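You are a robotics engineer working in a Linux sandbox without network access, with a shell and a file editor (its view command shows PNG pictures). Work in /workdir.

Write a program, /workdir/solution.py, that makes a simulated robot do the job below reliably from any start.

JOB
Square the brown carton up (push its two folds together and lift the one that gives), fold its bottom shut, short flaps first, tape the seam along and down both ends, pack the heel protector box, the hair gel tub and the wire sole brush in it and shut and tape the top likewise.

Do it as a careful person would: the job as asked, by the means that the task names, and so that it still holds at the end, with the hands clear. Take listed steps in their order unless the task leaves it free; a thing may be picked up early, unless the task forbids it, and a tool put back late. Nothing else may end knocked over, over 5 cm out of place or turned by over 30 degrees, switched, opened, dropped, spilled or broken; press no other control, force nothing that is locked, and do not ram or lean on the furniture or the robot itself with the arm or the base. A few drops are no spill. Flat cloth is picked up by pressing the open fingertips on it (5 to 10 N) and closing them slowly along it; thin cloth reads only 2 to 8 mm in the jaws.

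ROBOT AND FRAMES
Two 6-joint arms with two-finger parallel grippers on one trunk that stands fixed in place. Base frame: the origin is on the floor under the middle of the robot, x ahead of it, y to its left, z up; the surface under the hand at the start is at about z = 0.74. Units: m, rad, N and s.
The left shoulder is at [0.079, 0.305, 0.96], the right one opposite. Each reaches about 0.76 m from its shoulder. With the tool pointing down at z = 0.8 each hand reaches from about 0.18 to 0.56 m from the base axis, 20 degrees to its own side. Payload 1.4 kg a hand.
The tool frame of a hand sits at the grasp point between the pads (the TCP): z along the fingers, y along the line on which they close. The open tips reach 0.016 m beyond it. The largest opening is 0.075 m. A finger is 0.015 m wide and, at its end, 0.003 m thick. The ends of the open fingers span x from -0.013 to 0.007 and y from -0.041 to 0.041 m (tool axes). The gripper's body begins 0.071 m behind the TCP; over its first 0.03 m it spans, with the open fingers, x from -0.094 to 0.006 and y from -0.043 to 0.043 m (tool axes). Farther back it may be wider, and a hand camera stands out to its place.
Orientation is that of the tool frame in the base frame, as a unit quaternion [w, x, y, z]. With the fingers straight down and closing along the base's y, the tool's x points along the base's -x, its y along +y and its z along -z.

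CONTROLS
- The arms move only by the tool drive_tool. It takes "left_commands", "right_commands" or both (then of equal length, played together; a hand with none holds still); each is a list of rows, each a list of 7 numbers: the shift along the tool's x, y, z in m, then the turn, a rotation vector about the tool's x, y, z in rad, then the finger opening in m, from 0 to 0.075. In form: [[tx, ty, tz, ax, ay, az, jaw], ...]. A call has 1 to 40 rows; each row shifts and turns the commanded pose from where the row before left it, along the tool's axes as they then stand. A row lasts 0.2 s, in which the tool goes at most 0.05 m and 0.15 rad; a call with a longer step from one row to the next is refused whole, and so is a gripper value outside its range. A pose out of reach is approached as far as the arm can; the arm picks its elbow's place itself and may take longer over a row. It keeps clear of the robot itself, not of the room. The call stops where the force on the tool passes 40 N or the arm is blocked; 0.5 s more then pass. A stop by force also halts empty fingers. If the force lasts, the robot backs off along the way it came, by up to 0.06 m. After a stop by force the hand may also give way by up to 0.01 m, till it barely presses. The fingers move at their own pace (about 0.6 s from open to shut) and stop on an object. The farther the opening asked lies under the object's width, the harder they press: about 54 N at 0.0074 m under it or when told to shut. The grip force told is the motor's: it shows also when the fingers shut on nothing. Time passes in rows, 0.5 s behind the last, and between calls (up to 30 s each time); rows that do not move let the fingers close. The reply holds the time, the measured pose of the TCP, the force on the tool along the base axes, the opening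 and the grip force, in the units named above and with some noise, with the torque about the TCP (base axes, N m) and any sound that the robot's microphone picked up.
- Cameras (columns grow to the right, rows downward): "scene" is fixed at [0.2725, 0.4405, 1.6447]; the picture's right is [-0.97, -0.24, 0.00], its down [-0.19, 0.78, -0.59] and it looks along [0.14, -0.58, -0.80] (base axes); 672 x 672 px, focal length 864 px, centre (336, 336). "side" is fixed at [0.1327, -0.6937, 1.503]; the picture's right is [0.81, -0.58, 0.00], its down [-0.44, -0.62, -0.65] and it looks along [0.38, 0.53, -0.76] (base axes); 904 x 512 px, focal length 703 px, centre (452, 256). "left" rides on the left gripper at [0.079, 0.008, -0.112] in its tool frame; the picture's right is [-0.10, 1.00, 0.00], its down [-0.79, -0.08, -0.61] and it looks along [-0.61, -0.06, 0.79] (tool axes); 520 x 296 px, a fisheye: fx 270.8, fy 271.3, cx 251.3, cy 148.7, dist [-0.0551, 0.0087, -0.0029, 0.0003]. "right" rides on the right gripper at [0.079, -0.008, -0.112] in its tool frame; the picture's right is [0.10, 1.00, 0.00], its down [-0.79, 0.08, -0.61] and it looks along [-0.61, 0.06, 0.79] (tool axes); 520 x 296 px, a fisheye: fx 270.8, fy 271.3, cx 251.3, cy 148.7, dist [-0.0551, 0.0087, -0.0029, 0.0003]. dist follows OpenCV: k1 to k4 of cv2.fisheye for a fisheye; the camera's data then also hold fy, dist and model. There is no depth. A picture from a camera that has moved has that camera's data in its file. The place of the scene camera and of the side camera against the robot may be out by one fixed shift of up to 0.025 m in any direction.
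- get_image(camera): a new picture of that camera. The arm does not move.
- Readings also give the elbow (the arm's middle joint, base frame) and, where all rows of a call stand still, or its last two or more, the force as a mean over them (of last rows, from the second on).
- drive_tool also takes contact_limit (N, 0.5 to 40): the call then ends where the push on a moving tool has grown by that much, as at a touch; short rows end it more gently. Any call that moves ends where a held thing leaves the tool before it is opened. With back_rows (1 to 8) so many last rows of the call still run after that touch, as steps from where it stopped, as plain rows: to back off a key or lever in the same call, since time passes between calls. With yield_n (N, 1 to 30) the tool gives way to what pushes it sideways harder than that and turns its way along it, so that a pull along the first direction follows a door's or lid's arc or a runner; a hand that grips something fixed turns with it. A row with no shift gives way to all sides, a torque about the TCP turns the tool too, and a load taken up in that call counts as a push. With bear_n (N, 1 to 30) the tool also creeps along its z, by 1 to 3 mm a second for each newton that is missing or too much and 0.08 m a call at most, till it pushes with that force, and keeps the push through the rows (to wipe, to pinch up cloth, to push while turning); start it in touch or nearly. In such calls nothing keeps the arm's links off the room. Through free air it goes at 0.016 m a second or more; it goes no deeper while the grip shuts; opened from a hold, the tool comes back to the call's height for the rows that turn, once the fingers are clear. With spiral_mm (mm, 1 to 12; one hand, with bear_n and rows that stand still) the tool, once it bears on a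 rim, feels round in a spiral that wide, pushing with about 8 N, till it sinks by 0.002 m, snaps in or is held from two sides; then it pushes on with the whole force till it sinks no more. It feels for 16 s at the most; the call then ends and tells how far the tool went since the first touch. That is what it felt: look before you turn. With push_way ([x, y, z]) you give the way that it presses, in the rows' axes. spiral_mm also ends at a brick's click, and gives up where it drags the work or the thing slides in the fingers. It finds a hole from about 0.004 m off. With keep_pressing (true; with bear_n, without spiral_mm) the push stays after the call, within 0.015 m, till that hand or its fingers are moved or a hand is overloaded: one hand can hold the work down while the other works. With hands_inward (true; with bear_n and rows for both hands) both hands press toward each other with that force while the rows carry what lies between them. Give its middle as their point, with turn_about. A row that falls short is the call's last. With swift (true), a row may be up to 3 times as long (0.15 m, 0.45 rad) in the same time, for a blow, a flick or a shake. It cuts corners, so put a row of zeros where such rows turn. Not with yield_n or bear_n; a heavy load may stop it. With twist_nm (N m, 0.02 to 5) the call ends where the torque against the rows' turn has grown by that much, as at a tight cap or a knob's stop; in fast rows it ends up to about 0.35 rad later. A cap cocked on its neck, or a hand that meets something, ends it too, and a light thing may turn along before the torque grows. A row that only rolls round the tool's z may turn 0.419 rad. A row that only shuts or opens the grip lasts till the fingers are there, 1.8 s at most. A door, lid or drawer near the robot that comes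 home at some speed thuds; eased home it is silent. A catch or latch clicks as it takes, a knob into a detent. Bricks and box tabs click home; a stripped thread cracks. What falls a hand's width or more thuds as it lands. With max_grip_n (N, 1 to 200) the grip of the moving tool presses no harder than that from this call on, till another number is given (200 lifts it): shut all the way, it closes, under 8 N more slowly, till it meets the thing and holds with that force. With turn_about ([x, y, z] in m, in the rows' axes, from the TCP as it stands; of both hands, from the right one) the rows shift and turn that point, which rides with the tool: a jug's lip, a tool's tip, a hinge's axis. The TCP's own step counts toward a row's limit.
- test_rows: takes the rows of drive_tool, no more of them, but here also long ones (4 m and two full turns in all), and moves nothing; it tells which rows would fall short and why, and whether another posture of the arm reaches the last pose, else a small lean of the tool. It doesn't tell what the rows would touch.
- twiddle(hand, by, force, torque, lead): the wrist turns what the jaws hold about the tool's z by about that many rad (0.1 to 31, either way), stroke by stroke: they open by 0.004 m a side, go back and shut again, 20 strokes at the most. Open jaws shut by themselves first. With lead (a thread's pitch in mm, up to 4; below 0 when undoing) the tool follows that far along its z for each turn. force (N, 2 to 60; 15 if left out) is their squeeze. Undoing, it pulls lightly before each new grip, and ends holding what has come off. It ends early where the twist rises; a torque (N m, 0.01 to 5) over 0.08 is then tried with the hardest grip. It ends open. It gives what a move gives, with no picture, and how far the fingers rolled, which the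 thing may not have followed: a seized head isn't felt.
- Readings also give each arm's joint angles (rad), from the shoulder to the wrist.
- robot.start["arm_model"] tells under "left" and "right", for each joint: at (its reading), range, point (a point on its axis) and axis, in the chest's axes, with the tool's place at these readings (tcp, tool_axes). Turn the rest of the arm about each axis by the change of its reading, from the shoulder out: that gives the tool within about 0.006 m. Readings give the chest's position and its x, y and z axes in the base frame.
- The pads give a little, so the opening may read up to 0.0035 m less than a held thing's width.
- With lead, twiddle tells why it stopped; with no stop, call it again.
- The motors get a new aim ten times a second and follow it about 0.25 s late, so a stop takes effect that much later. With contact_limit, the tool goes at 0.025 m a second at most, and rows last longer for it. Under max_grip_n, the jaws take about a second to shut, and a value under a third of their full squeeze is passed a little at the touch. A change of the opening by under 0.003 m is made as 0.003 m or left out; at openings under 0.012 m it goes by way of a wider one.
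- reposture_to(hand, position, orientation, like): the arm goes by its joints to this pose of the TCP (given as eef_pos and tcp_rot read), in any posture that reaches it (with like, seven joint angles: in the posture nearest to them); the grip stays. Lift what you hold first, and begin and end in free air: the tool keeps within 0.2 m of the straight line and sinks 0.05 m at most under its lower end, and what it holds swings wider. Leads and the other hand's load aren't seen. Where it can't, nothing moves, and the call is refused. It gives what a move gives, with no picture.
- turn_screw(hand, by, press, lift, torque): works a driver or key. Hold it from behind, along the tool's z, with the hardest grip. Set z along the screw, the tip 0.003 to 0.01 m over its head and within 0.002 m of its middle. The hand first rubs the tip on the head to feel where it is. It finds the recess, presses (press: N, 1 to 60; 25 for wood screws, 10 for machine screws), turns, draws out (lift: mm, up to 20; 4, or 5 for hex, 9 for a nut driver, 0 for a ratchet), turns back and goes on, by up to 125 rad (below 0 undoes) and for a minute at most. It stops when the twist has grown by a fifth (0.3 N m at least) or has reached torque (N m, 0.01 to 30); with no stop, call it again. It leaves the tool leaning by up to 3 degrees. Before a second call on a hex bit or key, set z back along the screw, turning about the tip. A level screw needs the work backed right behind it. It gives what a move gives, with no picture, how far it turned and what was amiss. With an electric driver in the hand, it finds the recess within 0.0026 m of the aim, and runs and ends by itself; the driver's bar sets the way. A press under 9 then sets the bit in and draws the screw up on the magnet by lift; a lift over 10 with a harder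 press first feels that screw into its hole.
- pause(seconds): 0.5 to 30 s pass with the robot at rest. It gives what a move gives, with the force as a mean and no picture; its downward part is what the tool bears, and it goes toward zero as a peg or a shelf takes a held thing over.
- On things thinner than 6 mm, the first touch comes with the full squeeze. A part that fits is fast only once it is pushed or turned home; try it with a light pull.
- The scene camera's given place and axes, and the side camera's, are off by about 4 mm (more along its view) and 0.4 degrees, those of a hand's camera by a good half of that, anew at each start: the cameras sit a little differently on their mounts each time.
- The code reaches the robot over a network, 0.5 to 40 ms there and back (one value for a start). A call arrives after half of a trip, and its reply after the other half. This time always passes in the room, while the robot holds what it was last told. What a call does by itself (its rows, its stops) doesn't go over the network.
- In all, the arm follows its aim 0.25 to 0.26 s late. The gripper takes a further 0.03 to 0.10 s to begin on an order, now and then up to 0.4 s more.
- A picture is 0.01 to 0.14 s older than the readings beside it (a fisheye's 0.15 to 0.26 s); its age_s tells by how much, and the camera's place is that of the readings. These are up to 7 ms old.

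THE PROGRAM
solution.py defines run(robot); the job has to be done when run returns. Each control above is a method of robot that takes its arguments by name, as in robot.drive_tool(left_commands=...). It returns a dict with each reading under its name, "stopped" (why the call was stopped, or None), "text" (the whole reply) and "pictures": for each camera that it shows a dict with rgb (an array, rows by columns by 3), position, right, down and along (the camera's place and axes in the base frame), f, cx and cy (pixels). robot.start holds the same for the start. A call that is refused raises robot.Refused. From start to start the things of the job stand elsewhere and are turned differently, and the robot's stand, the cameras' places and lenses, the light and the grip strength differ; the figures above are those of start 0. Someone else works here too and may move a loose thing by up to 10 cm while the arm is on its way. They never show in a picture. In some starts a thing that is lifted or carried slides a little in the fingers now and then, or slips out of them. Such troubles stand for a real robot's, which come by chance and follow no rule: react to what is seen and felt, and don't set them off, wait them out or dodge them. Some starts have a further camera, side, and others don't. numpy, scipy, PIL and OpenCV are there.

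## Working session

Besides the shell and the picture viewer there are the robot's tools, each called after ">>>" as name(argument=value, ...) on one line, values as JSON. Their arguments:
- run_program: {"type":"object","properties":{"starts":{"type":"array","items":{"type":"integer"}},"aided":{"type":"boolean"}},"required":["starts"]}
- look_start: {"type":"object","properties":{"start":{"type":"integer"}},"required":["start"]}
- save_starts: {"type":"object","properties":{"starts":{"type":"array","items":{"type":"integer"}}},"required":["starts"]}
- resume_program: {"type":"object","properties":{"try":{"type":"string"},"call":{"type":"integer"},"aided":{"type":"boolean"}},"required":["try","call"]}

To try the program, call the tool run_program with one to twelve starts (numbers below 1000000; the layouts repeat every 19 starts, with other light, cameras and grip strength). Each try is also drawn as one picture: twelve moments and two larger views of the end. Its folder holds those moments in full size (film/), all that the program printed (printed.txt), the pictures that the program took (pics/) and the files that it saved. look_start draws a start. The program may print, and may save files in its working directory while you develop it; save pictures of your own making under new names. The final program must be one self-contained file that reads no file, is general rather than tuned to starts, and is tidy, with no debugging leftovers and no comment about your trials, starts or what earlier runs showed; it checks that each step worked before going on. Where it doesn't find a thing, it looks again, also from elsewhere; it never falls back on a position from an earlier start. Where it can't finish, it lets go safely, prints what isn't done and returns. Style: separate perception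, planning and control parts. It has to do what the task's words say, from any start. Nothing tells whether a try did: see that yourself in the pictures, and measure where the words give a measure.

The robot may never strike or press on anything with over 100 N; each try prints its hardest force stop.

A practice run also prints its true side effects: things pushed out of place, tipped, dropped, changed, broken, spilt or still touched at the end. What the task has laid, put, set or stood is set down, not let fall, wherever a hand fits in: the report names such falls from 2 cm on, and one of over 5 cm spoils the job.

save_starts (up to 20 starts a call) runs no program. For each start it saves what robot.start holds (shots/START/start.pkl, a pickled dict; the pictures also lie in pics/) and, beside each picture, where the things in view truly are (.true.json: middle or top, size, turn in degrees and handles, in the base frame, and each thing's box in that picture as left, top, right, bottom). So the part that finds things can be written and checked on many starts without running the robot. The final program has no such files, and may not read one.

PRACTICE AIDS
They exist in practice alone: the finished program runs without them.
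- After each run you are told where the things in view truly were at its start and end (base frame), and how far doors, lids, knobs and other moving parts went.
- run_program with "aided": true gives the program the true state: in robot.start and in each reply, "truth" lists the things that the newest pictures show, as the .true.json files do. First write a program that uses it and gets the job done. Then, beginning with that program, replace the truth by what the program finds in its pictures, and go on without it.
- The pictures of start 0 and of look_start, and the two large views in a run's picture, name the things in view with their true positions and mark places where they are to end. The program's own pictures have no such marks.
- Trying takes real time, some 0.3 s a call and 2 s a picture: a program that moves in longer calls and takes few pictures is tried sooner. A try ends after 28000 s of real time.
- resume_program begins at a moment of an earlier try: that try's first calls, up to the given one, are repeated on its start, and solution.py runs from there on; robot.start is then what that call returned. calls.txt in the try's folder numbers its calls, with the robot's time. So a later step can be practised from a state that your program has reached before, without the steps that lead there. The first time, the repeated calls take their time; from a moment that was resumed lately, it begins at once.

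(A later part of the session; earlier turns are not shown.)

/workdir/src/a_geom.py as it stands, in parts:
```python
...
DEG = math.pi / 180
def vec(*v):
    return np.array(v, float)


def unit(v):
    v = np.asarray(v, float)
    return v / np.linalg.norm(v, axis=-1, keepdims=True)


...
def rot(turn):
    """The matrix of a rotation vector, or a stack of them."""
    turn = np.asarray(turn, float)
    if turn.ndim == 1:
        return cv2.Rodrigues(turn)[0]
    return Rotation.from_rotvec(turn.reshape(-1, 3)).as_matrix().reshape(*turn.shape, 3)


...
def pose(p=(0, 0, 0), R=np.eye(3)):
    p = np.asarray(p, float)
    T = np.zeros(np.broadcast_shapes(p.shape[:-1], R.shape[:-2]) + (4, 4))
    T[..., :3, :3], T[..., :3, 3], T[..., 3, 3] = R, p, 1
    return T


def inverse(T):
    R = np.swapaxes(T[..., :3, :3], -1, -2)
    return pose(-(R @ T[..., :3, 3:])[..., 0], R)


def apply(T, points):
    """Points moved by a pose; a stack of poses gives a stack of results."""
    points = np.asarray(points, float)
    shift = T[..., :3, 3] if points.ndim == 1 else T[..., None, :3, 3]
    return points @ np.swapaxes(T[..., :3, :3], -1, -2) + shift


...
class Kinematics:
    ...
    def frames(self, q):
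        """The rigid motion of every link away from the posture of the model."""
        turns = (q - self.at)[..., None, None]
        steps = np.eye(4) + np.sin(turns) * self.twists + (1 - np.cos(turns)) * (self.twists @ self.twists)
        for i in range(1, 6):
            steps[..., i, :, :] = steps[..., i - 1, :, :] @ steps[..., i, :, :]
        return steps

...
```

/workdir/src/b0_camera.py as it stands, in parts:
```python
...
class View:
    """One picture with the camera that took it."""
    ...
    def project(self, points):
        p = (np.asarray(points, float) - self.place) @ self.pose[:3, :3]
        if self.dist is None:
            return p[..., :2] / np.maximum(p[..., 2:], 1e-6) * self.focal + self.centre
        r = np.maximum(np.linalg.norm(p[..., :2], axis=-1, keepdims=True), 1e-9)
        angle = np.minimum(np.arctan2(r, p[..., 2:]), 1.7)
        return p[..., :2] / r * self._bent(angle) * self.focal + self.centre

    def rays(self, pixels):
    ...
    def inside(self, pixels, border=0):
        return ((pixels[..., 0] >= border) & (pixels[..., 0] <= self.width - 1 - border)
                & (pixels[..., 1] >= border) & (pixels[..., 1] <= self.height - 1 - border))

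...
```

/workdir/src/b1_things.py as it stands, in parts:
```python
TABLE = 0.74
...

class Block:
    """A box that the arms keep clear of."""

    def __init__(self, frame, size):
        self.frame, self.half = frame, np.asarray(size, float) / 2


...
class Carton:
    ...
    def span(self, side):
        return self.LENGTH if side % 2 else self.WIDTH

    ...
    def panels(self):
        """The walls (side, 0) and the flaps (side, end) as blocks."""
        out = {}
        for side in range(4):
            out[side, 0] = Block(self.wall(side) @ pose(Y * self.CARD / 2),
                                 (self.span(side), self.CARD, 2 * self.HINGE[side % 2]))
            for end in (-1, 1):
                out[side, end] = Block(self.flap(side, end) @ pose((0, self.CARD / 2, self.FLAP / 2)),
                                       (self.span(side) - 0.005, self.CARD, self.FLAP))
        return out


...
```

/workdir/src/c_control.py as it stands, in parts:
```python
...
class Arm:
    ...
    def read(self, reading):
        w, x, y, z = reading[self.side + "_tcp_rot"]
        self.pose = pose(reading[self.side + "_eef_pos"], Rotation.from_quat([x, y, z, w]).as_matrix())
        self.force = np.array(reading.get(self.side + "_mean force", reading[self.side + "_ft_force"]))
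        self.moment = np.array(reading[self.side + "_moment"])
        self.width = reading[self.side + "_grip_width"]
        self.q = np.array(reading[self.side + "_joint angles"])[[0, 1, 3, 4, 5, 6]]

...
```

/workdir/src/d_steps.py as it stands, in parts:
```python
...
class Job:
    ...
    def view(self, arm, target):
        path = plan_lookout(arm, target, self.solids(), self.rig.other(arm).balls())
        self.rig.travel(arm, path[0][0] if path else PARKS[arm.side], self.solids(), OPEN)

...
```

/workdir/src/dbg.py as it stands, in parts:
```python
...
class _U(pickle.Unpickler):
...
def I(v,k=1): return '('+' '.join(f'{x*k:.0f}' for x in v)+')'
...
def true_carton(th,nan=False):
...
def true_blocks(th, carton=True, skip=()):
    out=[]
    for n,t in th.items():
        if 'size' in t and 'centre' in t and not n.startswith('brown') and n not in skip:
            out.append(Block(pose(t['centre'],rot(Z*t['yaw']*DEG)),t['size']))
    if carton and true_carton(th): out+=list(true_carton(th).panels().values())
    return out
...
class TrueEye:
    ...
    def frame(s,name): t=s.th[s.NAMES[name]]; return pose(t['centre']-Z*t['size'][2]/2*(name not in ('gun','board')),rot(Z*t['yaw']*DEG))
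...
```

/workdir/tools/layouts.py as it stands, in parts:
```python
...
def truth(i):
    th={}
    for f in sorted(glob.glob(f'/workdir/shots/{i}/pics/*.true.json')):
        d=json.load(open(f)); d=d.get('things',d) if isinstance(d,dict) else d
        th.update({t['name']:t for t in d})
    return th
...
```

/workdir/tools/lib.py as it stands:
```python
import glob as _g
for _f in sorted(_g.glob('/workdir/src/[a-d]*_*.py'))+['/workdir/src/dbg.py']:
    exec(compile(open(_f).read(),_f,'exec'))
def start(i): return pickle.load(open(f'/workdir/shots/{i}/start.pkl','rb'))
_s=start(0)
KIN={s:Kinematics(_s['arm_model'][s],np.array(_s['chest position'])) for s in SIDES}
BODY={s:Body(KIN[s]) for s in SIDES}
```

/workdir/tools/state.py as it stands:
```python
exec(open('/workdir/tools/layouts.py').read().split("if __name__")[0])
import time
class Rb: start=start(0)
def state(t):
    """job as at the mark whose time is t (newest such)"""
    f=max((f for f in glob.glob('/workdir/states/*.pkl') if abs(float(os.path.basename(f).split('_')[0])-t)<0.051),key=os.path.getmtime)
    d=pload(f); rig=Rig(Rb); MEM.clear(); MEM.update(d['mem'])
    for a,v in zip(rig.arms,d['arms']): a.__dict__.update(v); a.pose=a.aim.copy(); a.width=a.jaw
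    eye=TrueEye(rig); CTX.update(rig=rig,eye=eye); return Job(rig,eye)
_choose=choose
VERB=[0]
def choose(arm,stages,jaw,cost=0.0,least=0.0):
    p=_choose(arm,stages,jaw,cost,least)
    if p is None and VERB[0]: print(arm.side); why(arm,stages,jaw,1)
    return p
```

```bash
cd /workdir; cat tools/layouts.py | head -30; cat > tools/looks.py <<'EOF'
exec(open('/workdir/tools/state.py').read())
def looks(run):
    out=[]
    with open(f'/workdir/runs/{run}/looks.pkl','rb') as f:
        while True:
            try: d=_U(f).load()
            except EOFError: return out
            out.append(d)
def view_of(d,c):
    p=dict(d['pics'][c]); p['rgb']=cv2.imdecode(p['rgb'],1); return View(p,c)
CORN=np.array([(x,y,z) for x in (-1,1) for y in (-1,1) for z in (-1,1)])
EDG=[(i,j) for i in range(8) for j in range(i) if np.abs(CORN[i]-CORN[j]).sum()==2]
def draw_blocks(img,v,blocks,col=(0,255,0),k=1):
    for b in blocks:
        P=apply(b.frame,CORN*b.half)
        for i,j in EDG:
            p=v.project(np.linspace(P[i],P[j],9))
            if np.abs(p).max()<3000: cv2.polylines(img,[np.int32(((p+.5)*k-.5)*16)],False,col,1,cv2.LINE_AA,4)
    return img
EOF
python3 - <<'EOF'
exec(open('/workdir/tools/looks.py').read())
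L=looks('089_start4')
for i,d in enumerate(L): print(i,d['t'],d['tag'],d['step'],list(d['pics']))
print({k:v for k,v in L[0]['pics']['left'].items() if k!='rgb'})
EOF
```

```text
exec(open('/workdir/tools/lib.py').read())
import glob
def truth(i):
    th={}
    for f in sorted(glob.glob(f'/workdir/shots/{i}/pics/*.true.json')):
        d=json.load(open(f)); d=d.get('things',d) if isinstance(d,dict) else d
        th.update({t['name']:t for t in d})
    return th
if __name__=='__main__':
    S=300; tiles=[]
    for i in range(19):
        th=truth(i); im=np.full((230,400,3),255,np.uint8)
        px=lambda p:(int(150-p[1]*S+0),int(225-(p[0]-0.2)*S))
        def rect(c,s,yaw,col):
            R=rot(Z*yaw*DEG)[:2,:2]; P=[px(np.array(c[:2])+R@(np.array(k)*s[:2]/2)) for k in ((1,1),(1,-1),(-1,-1),(-1,1))]
            cv2.polylines(im,[np.array(P)],True,col,1,cv2.LINE_AA)
        for x in (0.25,0.4,0.6): cv2.line(im,px((x,0.5)),px((x,-0.9)),(220,220,220))
        for y in (0.3,0,-0.3): cv2.line(im,px((0.2,y)),px((0.9,y)),(220,220,220))
        for n,t in th.items():
            if n=='brown carton':
                F=flat_frame(th); rect(apply(F,[0.065,0,0]),np.array([0.33,0.228]),t['yaw'],(0,90,160)); cv2.circle(im,px(apply(F,[0,-0.08,0])),3,(0,90,160),-1)
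            elif not n.startswith('brown') and 'size' in t: rect(t['centre'],np.array(t['size']),t['yaw'],(0,0,200) if 'gun' in n else (0,0,0))
        cv2.putText(im,str(i),(4,16),0,0.6,(0,0,0),1); cv2.rectangle(im,(0,0),(399,229),(0,0,0)); tiles.append(im)
        if i<2: print([(n,t.get('size')) for n,t in th.items() if not n.startswith('brown')])
    tiles.append(tiles[0]*0)
    cv2.imwrite('/workdir/tmp/a.png',np.vstack([np.hstack(tiles[k:k+4]) for k in range(0,20,4)]))
0 3.8 look ['do', 'run', '<module>'] ['scene', 'side', 'left', 'right']
1 6.1 look ['do', 'run', '<module>'] ['scene', 'side', 'left', 'right']
2 12.0 look ['do', 'run', '<module>'] ['scene', 'side', 'left', 'right']
3 14.3 look ['do', 'run', '<module>'] ['scene', 'side', 'left', 'right']
4 16.6 approach ['approach', 'take', 'move_gun'] ['scene', 'side', 'right']
5 20.1 look ['lift', 'take', 'move_gun'] ['scene', 'side', 'left', 'right']
6 29.5 look ['set_down', 'put', 'move_gun'] ['scene', 'side', 'left', 'right']
7 32.8 look ['inspect', 'do', 'run'] ['scene', 'side', 'left', 'right']
8 43.4 approach ['approach', 'slide', 'square'] ['scene', 'side', 'left', 'right']
9 60.1 look ['inspect', 'slide', 'square'] ['scene', 'side', 'left', 'right']
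10 68.3 approach ['approach', 'slide', 'square'] ['scene', 'side', 'left', 'right']
11 83.2 look ['inspect', 'slide', 'square'] ['scene', 'side', 'left', 'right']
12 90.4 approach ['approach', 'squeeze', 'square'] ['scene', 'side', 'left', 'right']
13 121.4 look ['inspect', 'squeeze', 'square'] ['scene', 'side', 'left', 'right']
14 126.2 approach ['approach', 'carry', 'do'] ['scene', 'side', 'right']
15 143.7 look ['inspect', 'carry', 'do'] ['scene', 'side', 'left', 'right']
16 147.9 approach ['approach', 'crease_left_flap', 'shut'] ['scene', 'side', 'right']
17 153.9 look ['crease_left_flap', 'shut', 'do'] ['scene', 'side', 'left', 'right']
{'position': array([0.3123, 0.2023, 1.0335]), 'right': array([0.4751, 0.8798, 0.0125]), 'down': array([ 0.6476, -0.3592,  0.672 ]), 'along': array([ 0.5957, -0.3111, -0.7405]), 'f': 270.8, 'cx': 251.3, 'cy': 148.7, 'fy': 271.3, 'dist': array([-0.0551,  0.0087, -0.0029,  0.0003]), 'model': 'fisheye', 'age_s': 0.207}
```

```bash
cd /workdir; python3 - <<'EOF'
exec(open('/workdir/tools/looks.py').read())
L=looks('089_start4')
tiles=[]
for i,c in ((0,'left'),(1,'left'),(2,'right'),(3,'right'),(12,'left'),(12,'right'),(13,'right'),(14,'right'),(15,'right'),(15,'left'),(16,'right'),(17,'left')):
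    d=L[i]; v=view_of(d,c); im=v.rgb[:,:,::-1].copy()
    draw_blocks(im,v,true_blocks(d['truth']))
    cv2.putText(im,f'{i}{c}',(4,16),0,.6,(0,0,255),2); tiles.append(im)
cv2.imwrite('tmp/a.png',np.vstack([np.hstack(tiles[k:k+3]) for k in range(0,12,3)]))
EOF
```

```text
(no output)
```

View /workdir/tmp/a.png

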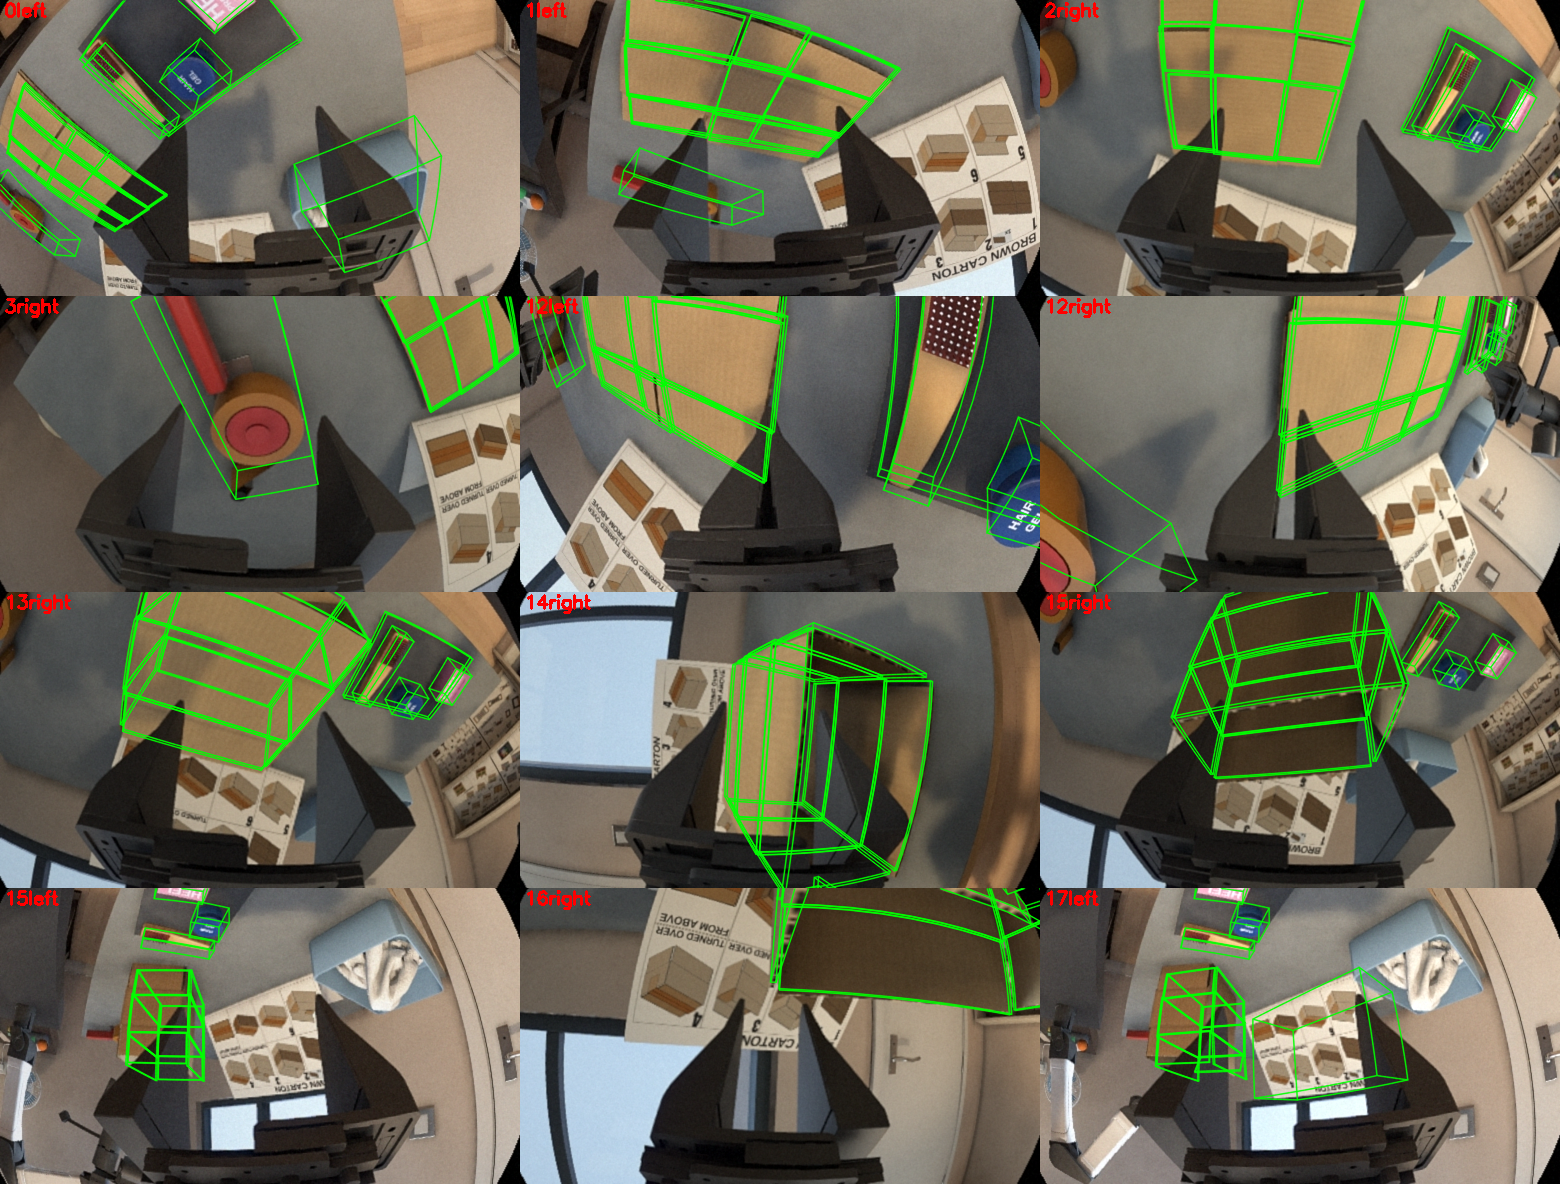

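```bash
cd /workdir; python3 - <<'EOF'
exec(open('/workdir/tools/looks.py').read())
tiles=[]
for run,i,c in (('089_start4',4,'right'),('089_start4',5,'right'),('089_start12',3,'right'),('089_start12',4,'right'),('089_start2',0,'left'),('089_start12',0,'left')):
    d=looks(run)[i]; v=view_of(d,c); im=cv2.resize(v.rgb[:,:,::-1],None,fx=1.5,fy=1.5,interpolation=cv2.INTER_CUBIC)
    tiles.append(im)
cv2.imwrite('tmp/a.png',np.vstack([np.hstack(tiles[k:k+2]) for k in range(0,6,2)]))
d=looks('089_start4')[0]
for n,t in d['truth'].items():
    if not n.startswith('brown'): print(n,{k:v for k,v in t.items() if k not in ('name','box')})
EOF
```

```text
heel protector box {'centre': [0.325, 0.152, 0.764], 'size': [0.075, 0.05, 0.032], 'yaw': -167.0, 'tilt': 0, 'foot_top_z': [0.748, 0.78]}
hair gel tub {'centre': [0.402, 0.089, 0.766], 'size': [0.054, 0.054, 0.037], 'yaw': -170.0, 'tilt': 0, 'foot_top_z': [0.748, 0.785]}
wire sole brush {'centre': [0.377, 0.004, 0.761], 'size': [0.14, 0.03, 0.026], 'yaw': -173.0, 'tilt': 0, 'foot_top_z': [0.748, 0.774]}
goods board {'centre': [0.362, 0.085, 0.744], 'size': [0.17, 0.22, 0.008], 'yaw': -170.0, 'tilt': 0, 'foot_top_z': [0.74, 0.748]}
red tape gun {'centre': [0.459, -0.564, 0.769], 'size': [0.307, 0.125, 0.058], 'yaw': -11.0, 'tilt': 0, 'foot_top_z': [0.74, 0.798], 'handles': [[0.364, -0.563, 0.769]]}
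washing basket {'centre': [0.76, 0.227, 0.785], 'size': [0.3, 0.21, 0.09], 'yaw': 180.0, 'tilt': 0, 'foot_top_z': [0.74, 0.83]}
white t-shirt {'centre': [0.772, 0.22, 0.781], 'corners': [[0.677, 0.255, 0.749], [0.698, 0.13, 0.755], [0.847, 0.165, 0.747], [0.835, 0.319, 0.762]], 'top_z': 0.878, 'own_corners': [[0.776, 0.3, 0.745], [0.795, 0.22, 0.745], [0.671, 0.203, 0.745], [0.843, 0.278, 0.747]], 'lies_open': 0.16, 'neck': [0.712, 0.135, 0.746]}
```

View /workdir/tmp/a.png

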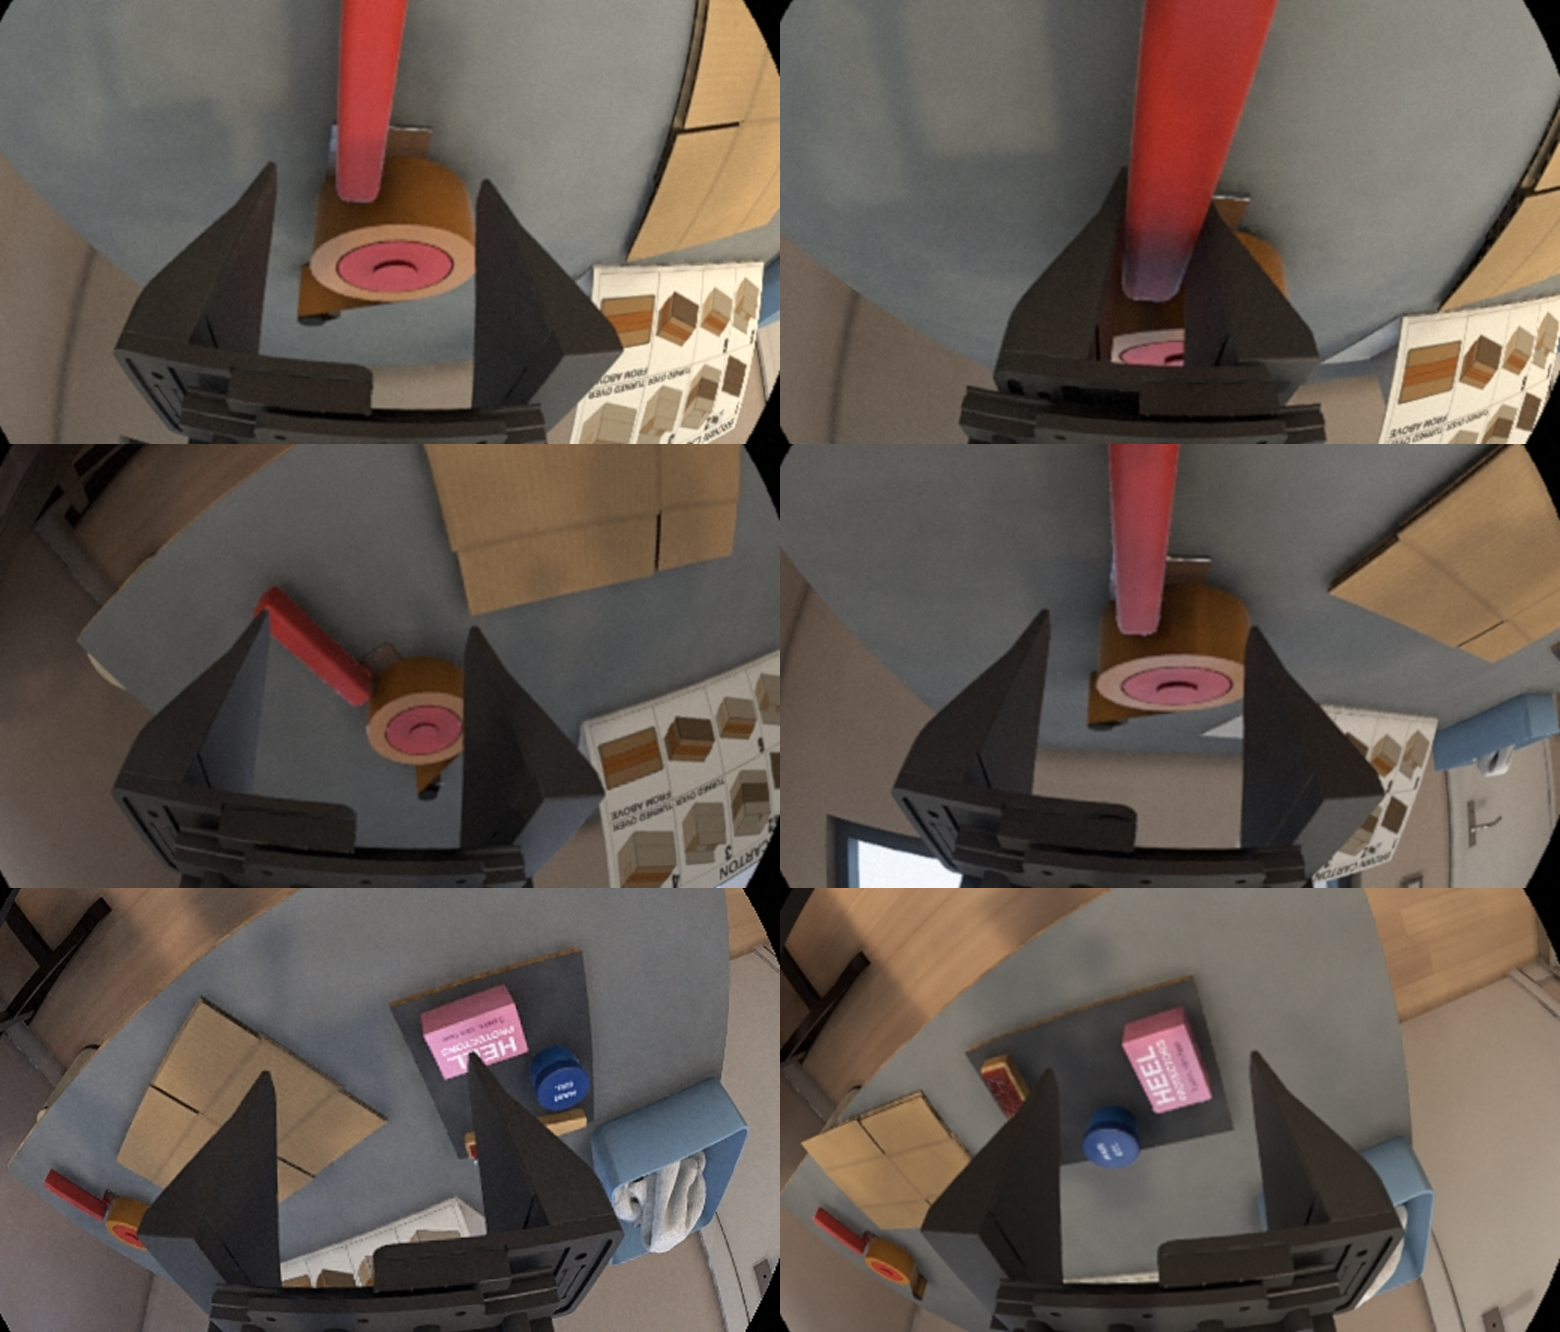

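```bash
cd /workdir; python3 - <<'EOF'
exec(open('/workdir/tools/looks.py').read())
# finger outlines: median-min image over many views at the same opening
import collections
tiles=[]
for run in ('089_start4','089_start12'):
  L=looks(run)
  for c in ('left','right'):
    ims=[view_of(d,c).rgb for d in L if c in d['pics'] and d['arms'][c]['width']>0.074]
    m=np.percentile(np.array(ims),85,axis=0).astype(np.uint8)
    d=L[0]; v=view_of(d,c); T=d['arms'][c]['pose']
    print(run,c,len(ims),I(apply(inverse(T),v.place),1e4),v.focal,v.centre,v.dist)
    im=cv2.resize(m[:,:,::-1],None,fx=1.5,fy=1.5,interpolation=cv2.INTER_CUBIC)
    for s in (1,-1):
        P=np.array([(0.007,0.0375,0.016),(-0.013,0.0375,0.016),(0.007,0.041,0.016),(-0.013,0.041,0.016),(0.006,0.0375,-0.071),(0.006,0.043,-0.071),(0.006,0.06,-0.071),(0.006,0.06,-0.05),(0.0,0.0375,-0.05)])*(1,s,1)
        for p in v.project(apply(T,P)): cv2.circle(im,tuple(np.int32((p+.5)*1.5)),2,(0,255,0),-1)
    tiles.append(im)
cv2.imwrite('tmp/a.png',np.vstack([np.hstack(tiles[k:k+2]) for k in range(0,4,2)]))
EOF
```

```text
089_start4 left 12 (797 73 -1121) [270.8 271.3] [250.8 148.2] [-0.0551  0.0087 -0.0029  0.0003]
089_start4 right 11 (789 -84 -1124) [270.8 271.3] [250.8 148.2] [-0.0551  0.0087 -0.0029  0.0003]
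089_start12 left 12 (798 82 -1118) [270.8 271.3] [250.8 148.2] [-0.0551  0.0087 -0.0029  0.0003]
089_start12 right 11 (800 -76 -1131) [270.8 271.3] [250.8 148.2] [-0.0551  0.0087 -0.0029  0.0003]
```

View /workdir/tmp/a.png

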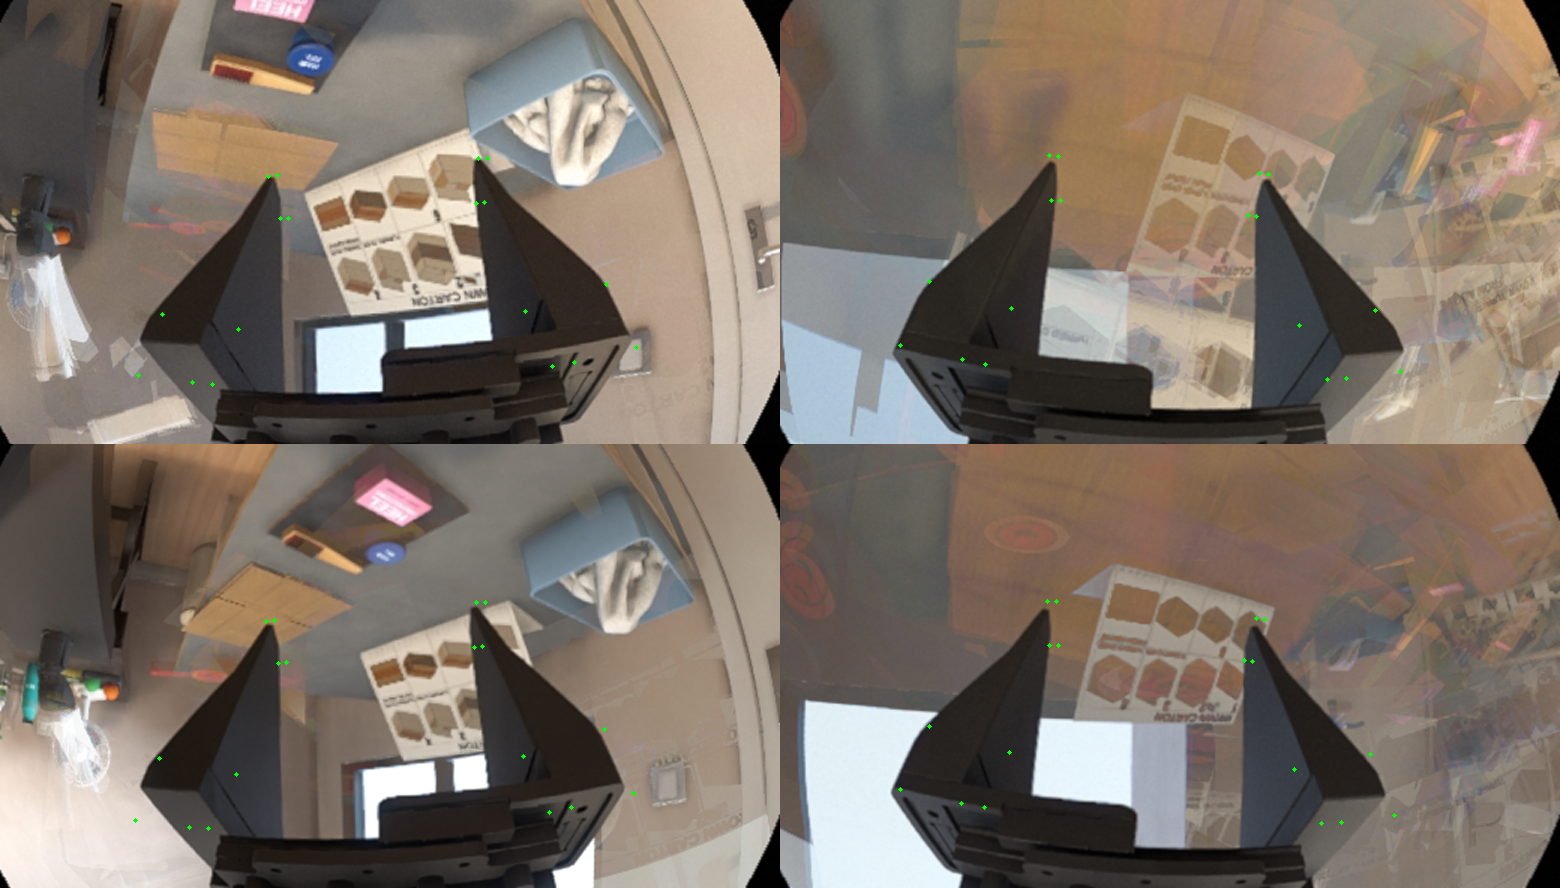

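```bash
cd /workdir; cat > src/b2_sight.py <<'EOF'


class Scenery:
    """Painted blocks and drums, ready to have rays cast at them."""

    CORNERS = np.array([(x, y, z) for x in (-1, 1) for y in (-1, 1) for z in (-1, 1)], float)
    EDGES = CORNERS[[(i, i + k) for k in (1, 2, 4) for i in range(8) if not i & k]]

    def __init__(self, blocks):
        self.frames = np.array([b.frame for b in blocks])
        self.halves = np.array([b.half for b in blocks])
        self.drums = np.array([b.drum for b in blocks])
        self.paints = np.array([b.paint for b in blocks])
        self.back = inverse(self.frames)[:, :3] / self.halves[:, :, None]

    def cast(self, origin, rays):
        """For each ray: how far it goes, the block that it meets (or -1), and the face's normal."""
        o = self.back @ np.append(origin, 1)
        d = (rays @ self.back[:, :, :3].reshape(-1, 3).T).reshape(len(rays), -1, 3) + 1e-9
        near, far = -o / d - 1 / np.abs(d), -o / d + 1 / np.abs(d)
        od, dd = o[self.drums, :2], d[:, self.drums, :2]
        square = (dd * dd).sum(-1)
        middle = -(od * dd).sum(-1) / square
        spread = middle * middle - ((od * od).sum(-1) - 1) / square
        spread = np.where(spread > 0, np.sqrt(np.abs(spread)), -1)
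        near[:, self.drums, :2], far[:, self.drums, :2] = (middle - spread)[..., None], (middle + spread)[..., None]
        enter = np.maximum(np.maximum(near[..., 0], near[..., 1]), near[..., 2])
        leave = np.minimum(np.minimum(far[..., 0], far[..., 1]), far[..., 2])
        enter = np.where((enter < leave) & (enter > 0), enter, 9.0)
        rows, which = np.arange(len(rays)), enter.argmin(1)
        depth, axis = enter[rows, which], near[rows, which].argmax(1)
        hit = o[which] + d[rows, which] * depth[:, None]
        normal = hit * np.where((self.drums[which] & (axis < 2))[:, None], (1, 1, 0), np.eye(3)[axis])
        normal = (self.frames[which, :3, :3] @ unit(normal + 1e-9)[:, :, None])[..., 0]
        return depth, np.where(depth < 9, which, -1), normal

    def edges(self, view, spacing):
        """Points so many pixels apart along all edges: their blocks, their places in these, and the ways they run."""
        ends, owners = [], []
        for i, drum in enumerate(self.drums):
            lines = self.EDGES
            if drum:
                eye = self.back[i] @ np.append(view.place, 1)
                side = math.atan2(eye[1], eye[0]) + math.acos(min(1.0, 1 / math.hypot(*eye[:2]))) * vec(1, -1)
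                ring = np.arange(25) * math.pi / 12
                rims = [np.column_stack([1.005 * np.cos(ring), 1.005 * np.sin(ring), np.full(25, z)]) for z in (-1, 1)]
                lines = np.concatenate([np.stack([rim[:-1], rim[1:]], 1) for rim in rims]
                                       + [[[(math.cos(a), math.sin(a), z) for z in (-1, 1)] for a in side]])
            ends.append(lines * self.halves[i])
            owners.append(np.full(len(lines), i))
        ends, owners = np.concatenate(ends), np.concatenate(owners)
        pixels = view.project(apply(self.frames[owners], ends))
        length = np.minimum(np.linalg.norm(pixels[:, 1] - pixels[:, 0], axis=1), 500)
        counts = np.floor(length / spacing + (np.arange(len(length)) * 0.618) % 1).astype(int)
        line = np.repeat(np.arange(len(counts)), counts)
        share = (np.arange(len(line)) - (np.cumsum(counts) - counts)[line] + 0.5) / counts[line]
        ways = ends[line, 1] - ends[line, 0]
        return owners[line], ends[line, 0] + share[:, None] * ways, unit(ways)
EOF
python3 - <<'EOF'
import re
p='/workdir/src/b1_things.py'; s=open(p).read()
s=s.replace('''class Block:
    """A box that the arms keep clear of."""

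    def __init__(self, frame, size):
        self.frame, self.half = frame, np.asarray(size, float) / 2
''','''PLAIN, CARD, TAPE, RED, PINK, BLUE, WOOD, BRISTLE, SLATE = range(9)  # paints


class Block:
    """A box, or the upright drum inside of it."""

    def __init__(self, frame, size, paint=PLAIN, drum=False):
        self.frame, self.half, self.paint, self.drum = frame, np.asarray(size, float) / 2, paint, drum
''')
s=s.replace('''(self.span(side), self.CARD, 2 * self.HINGE[side % 2]))''','''(self.span(side), self.CARD, 2 * self.HINGE[side % 2]), CARD)''')
s=s.replace('''(self.span(side) - 0.005, self.CARD, self.FLAP))''','''(self.span(side) - 0.005, self.CARD, self.FLAP), CARD)''')
open(p,'w').write(s)
EOF
cat > tmp/mod.py <<'EOF'
exec(open('/workdir/tools/looks.py').read())
def P(frame,parts): return [Block(frame@pose(m),s,p,d) for m,s,p,d in parts]
GUN=[((-0.0905,-0.0177,0),(0.127,0.022,0.034),RED,False),((0.034,0.008,0.0),(0.11,0.11,0.048),TAPE,True),((0.034,0.008,0.001),(0.076,0.076,0.05),RED,True),((0.1415,-0.0505,0),(0.024,0.024,0.05),PLAIN,True)]
PARTS={'red tape gun':GUN,'heel protector box':[((0,0,0),(0.075,0.05,0.032),PINK,False)],'hair gel tub':[((0,0,0),(0.054,0.054,0.037),BLUE,True)],
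 'wire sole brush':[((0,0,-0.006),(0.14,0.03,0.014),WOOD,False),((0.04,0,0.007),(0.05,0.024,0.012),BRISTLE,False)],'goods board':[((0,0,0),(0.17,0.22,0.008),SLATE,False)]}
def solids(th):
    out=[]
    c=true_carton(th)
    if c is not None: out+=list(c.panels().values())
    for n,parts in PARTS.items():
        if n in th: out+=P(pose(th[n]['centre'],rot(Z*th[n]['yaw']*DEG)),parts)
    return out
def overlay(v,S,k=2):
    im=cv2.resize(v.rgb[:,:,::-1],None,fx=k,fy=k,interpolation=cv2.INTER_CUBIC)
    o,p,w=S.edges(v,3); W=apply(S.frames[o],p[:,None])[:,0]
    r=W-v.place; dist=np.linalg.norm(r,axis=1); dep,_,_=S.cast(v.place,r/dist[:,None])
    for q in v.project(W[dep>dist-0.002]): cv2.circle(im,tuple(np.int32((q+.5)*k)),0,(0,255,0),-1)
    return im
EOF
python3 - <<'EOF'
exec(open('/workdir/tmp/mod.py').read())
L=looks('089_start4'); th={}
for d in L[:5]: th.update(d['truth'])
S=Scenery(solids(th)); tiles=[]
for i,c in ((3,'right'),(4,'right'),(2,'right')):
    tiles.append(overlay(view_of(L[i],c),S,3)[:700,:1560])
cv2.imwrite('tmp/a.png',np.vstack(tiles[:2]))
EOF
```

```text
(no output)
```

View /workdir/tmp/a.png

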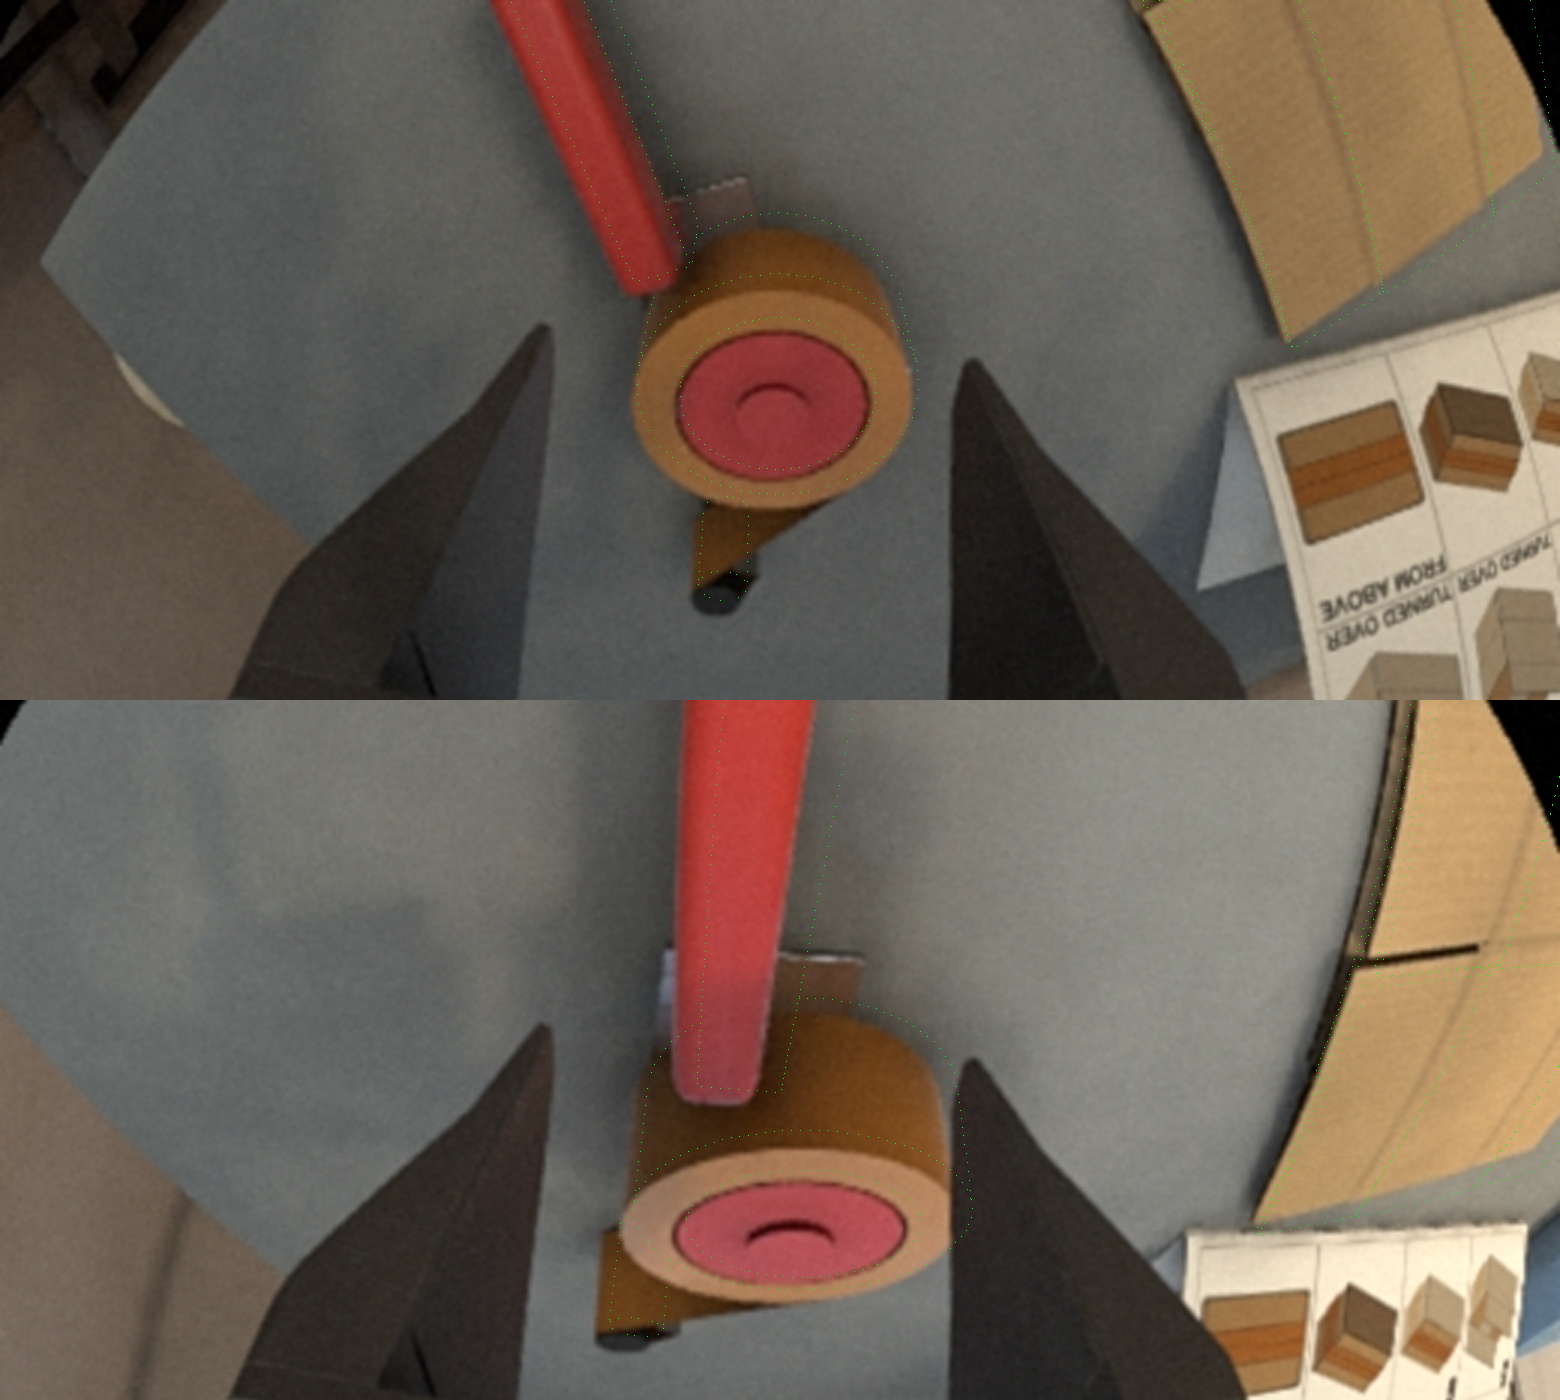

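```bash
cd /workdir; python3 - <<'EOF'
exec(open('/workdir/tmp/mod.py').read())
import matplotlib
EOF
python3 - <<'EOF'
exec(open('/workdir/tmp/mod.py').read())
items=[]
for i in range(19):
    s=start(i); th=truth(i)
    for c,p in s['pictures'].items(): items.append((View(p,c),th))
for run in ('089_start2','089_start4','089_start12'):
    th={}
    for d in looks(run):
        th={k:v for k,v in th.items() if not k.startswith('brown')}; th.update(d['truth'])
        if d['held']: continue
        for c in d['pics']:
            if c in ('left','right') or d['t']>100: items.append((view_of(d,c),dict(th)))
g=np.stack(np.meshgrid(np.arange(0.34,0.6,0.015),np.arange(-0.7,0.3,0.015),[TABLE]),-1).reshape(-1,3)
pts={k:[] for k in range(9)}; wb=[]
for v,th in items:
    if true_carton(th) is None: continue
    S=Scenery(solids(th)); uv=np.stack(np.meshgrid(np.arange(0,v.width,4),np.arange(0,v.height,4)),-1)
    _,w,_=S.cast(v.place,v.rays(uv.reshape(-1,2))); lab=np.where(w>=0,S.paints[w],0).reshape(uv.shape[:2])
    Lg=np.log(cv2.GaussianBlur(v.rgb.astype(np.float32),(0,0),0.8)+8)
    q=v.project(g); ok=v.inside(q)&((g-v.place)@v.pose[:3,2]>0)
    if v.dist is not None: ok&=q[:,1]<230
    if ok.sum()<30: continue
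    t=Lg[q[ok,1].astype(int),q[ok,0].astype(int)]; ch=t[:,[0,2]]-t[:,[1]]
    m=(np.linalg.norm(ch,axis=1)<0.2)&(t[:,1]>np.log(60))
    if m.sum()<20: continue
    ref=np.median(ch[m],0); lum=np.median(t[m,1]); wb.append([*ref,np.exp(lum)])
    F=np.dstack([Lg[...,0]-Lg[...,1]-ref[0],Lg[...,2]-Lg[...,1]-ref[1],Lg.max(-1)-lum])[::4,::4]
    pts[0].append(np.column_stack([ch[m]-ref,t[m,1]-lum])[:60])
    for k in range(1,9):
        e=cv2.erode((lab==k).astype(np.uint8),np.ones((3,3))).astype(bool)
        if v.dist is not None: e[26:]=False
        x=F[e]; 
        if len(x): pts[k].append(x[np.random.permutation(len(x))[:60]])
wb=np.array(wb); print(len(wb),np.percentile(wb,[1,10,50,90,99],axis=0))
names='table card tape red pink blue wood bristle slate'.split(); tiles=[]
for k in range(9):
    x=np.vstack(pts[k]) if pts[k] else np.zeros((1,3)); im=np.full((400,400,3),255,np.uint8)
    for a in np.arange(-1.5,1.6,0.5): cv2.line(im,(0,int(200-a*130)),(399,int(200-a*130)),(200,200,200)); cv2.line(im,(int(200+a*130),0),(int(200+a*130),399),(200,200,200))
    for a,b,l in x: cv2.circle(im,(int(200+a*130),int(200-b*130)),1,tuple(int(c) for c in cv2.applyColorMap(np.uint8([[np.clip(170+l*110,0,255)]]),cv2.COLORMAP_JET)[0,0]),-1)
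    cv2.putText(im,names[k],(4,16),0,.6,(0,0,0),1); tiles.append(im)
cv2.imwrite('tmp/a.png',np.vstack([np.hstack(tiles[k:k+3]) for k in (0,3,6)]))
EOF
```

```text
192 [[ -0.0312  -0.0886  80.0622]
 [ -0.0076  -0.0652  90.7449]
 [  0.0316  -0.0374 110.1829]
 [  0.057    0.0305 128.9745]
 [  0.0917   0.046  145.257 ]]Traceback (most recent call last):
  File "<stdin>", line 2, in <module>
ModuleNotFoundError: No module named 'matplotlib'
```

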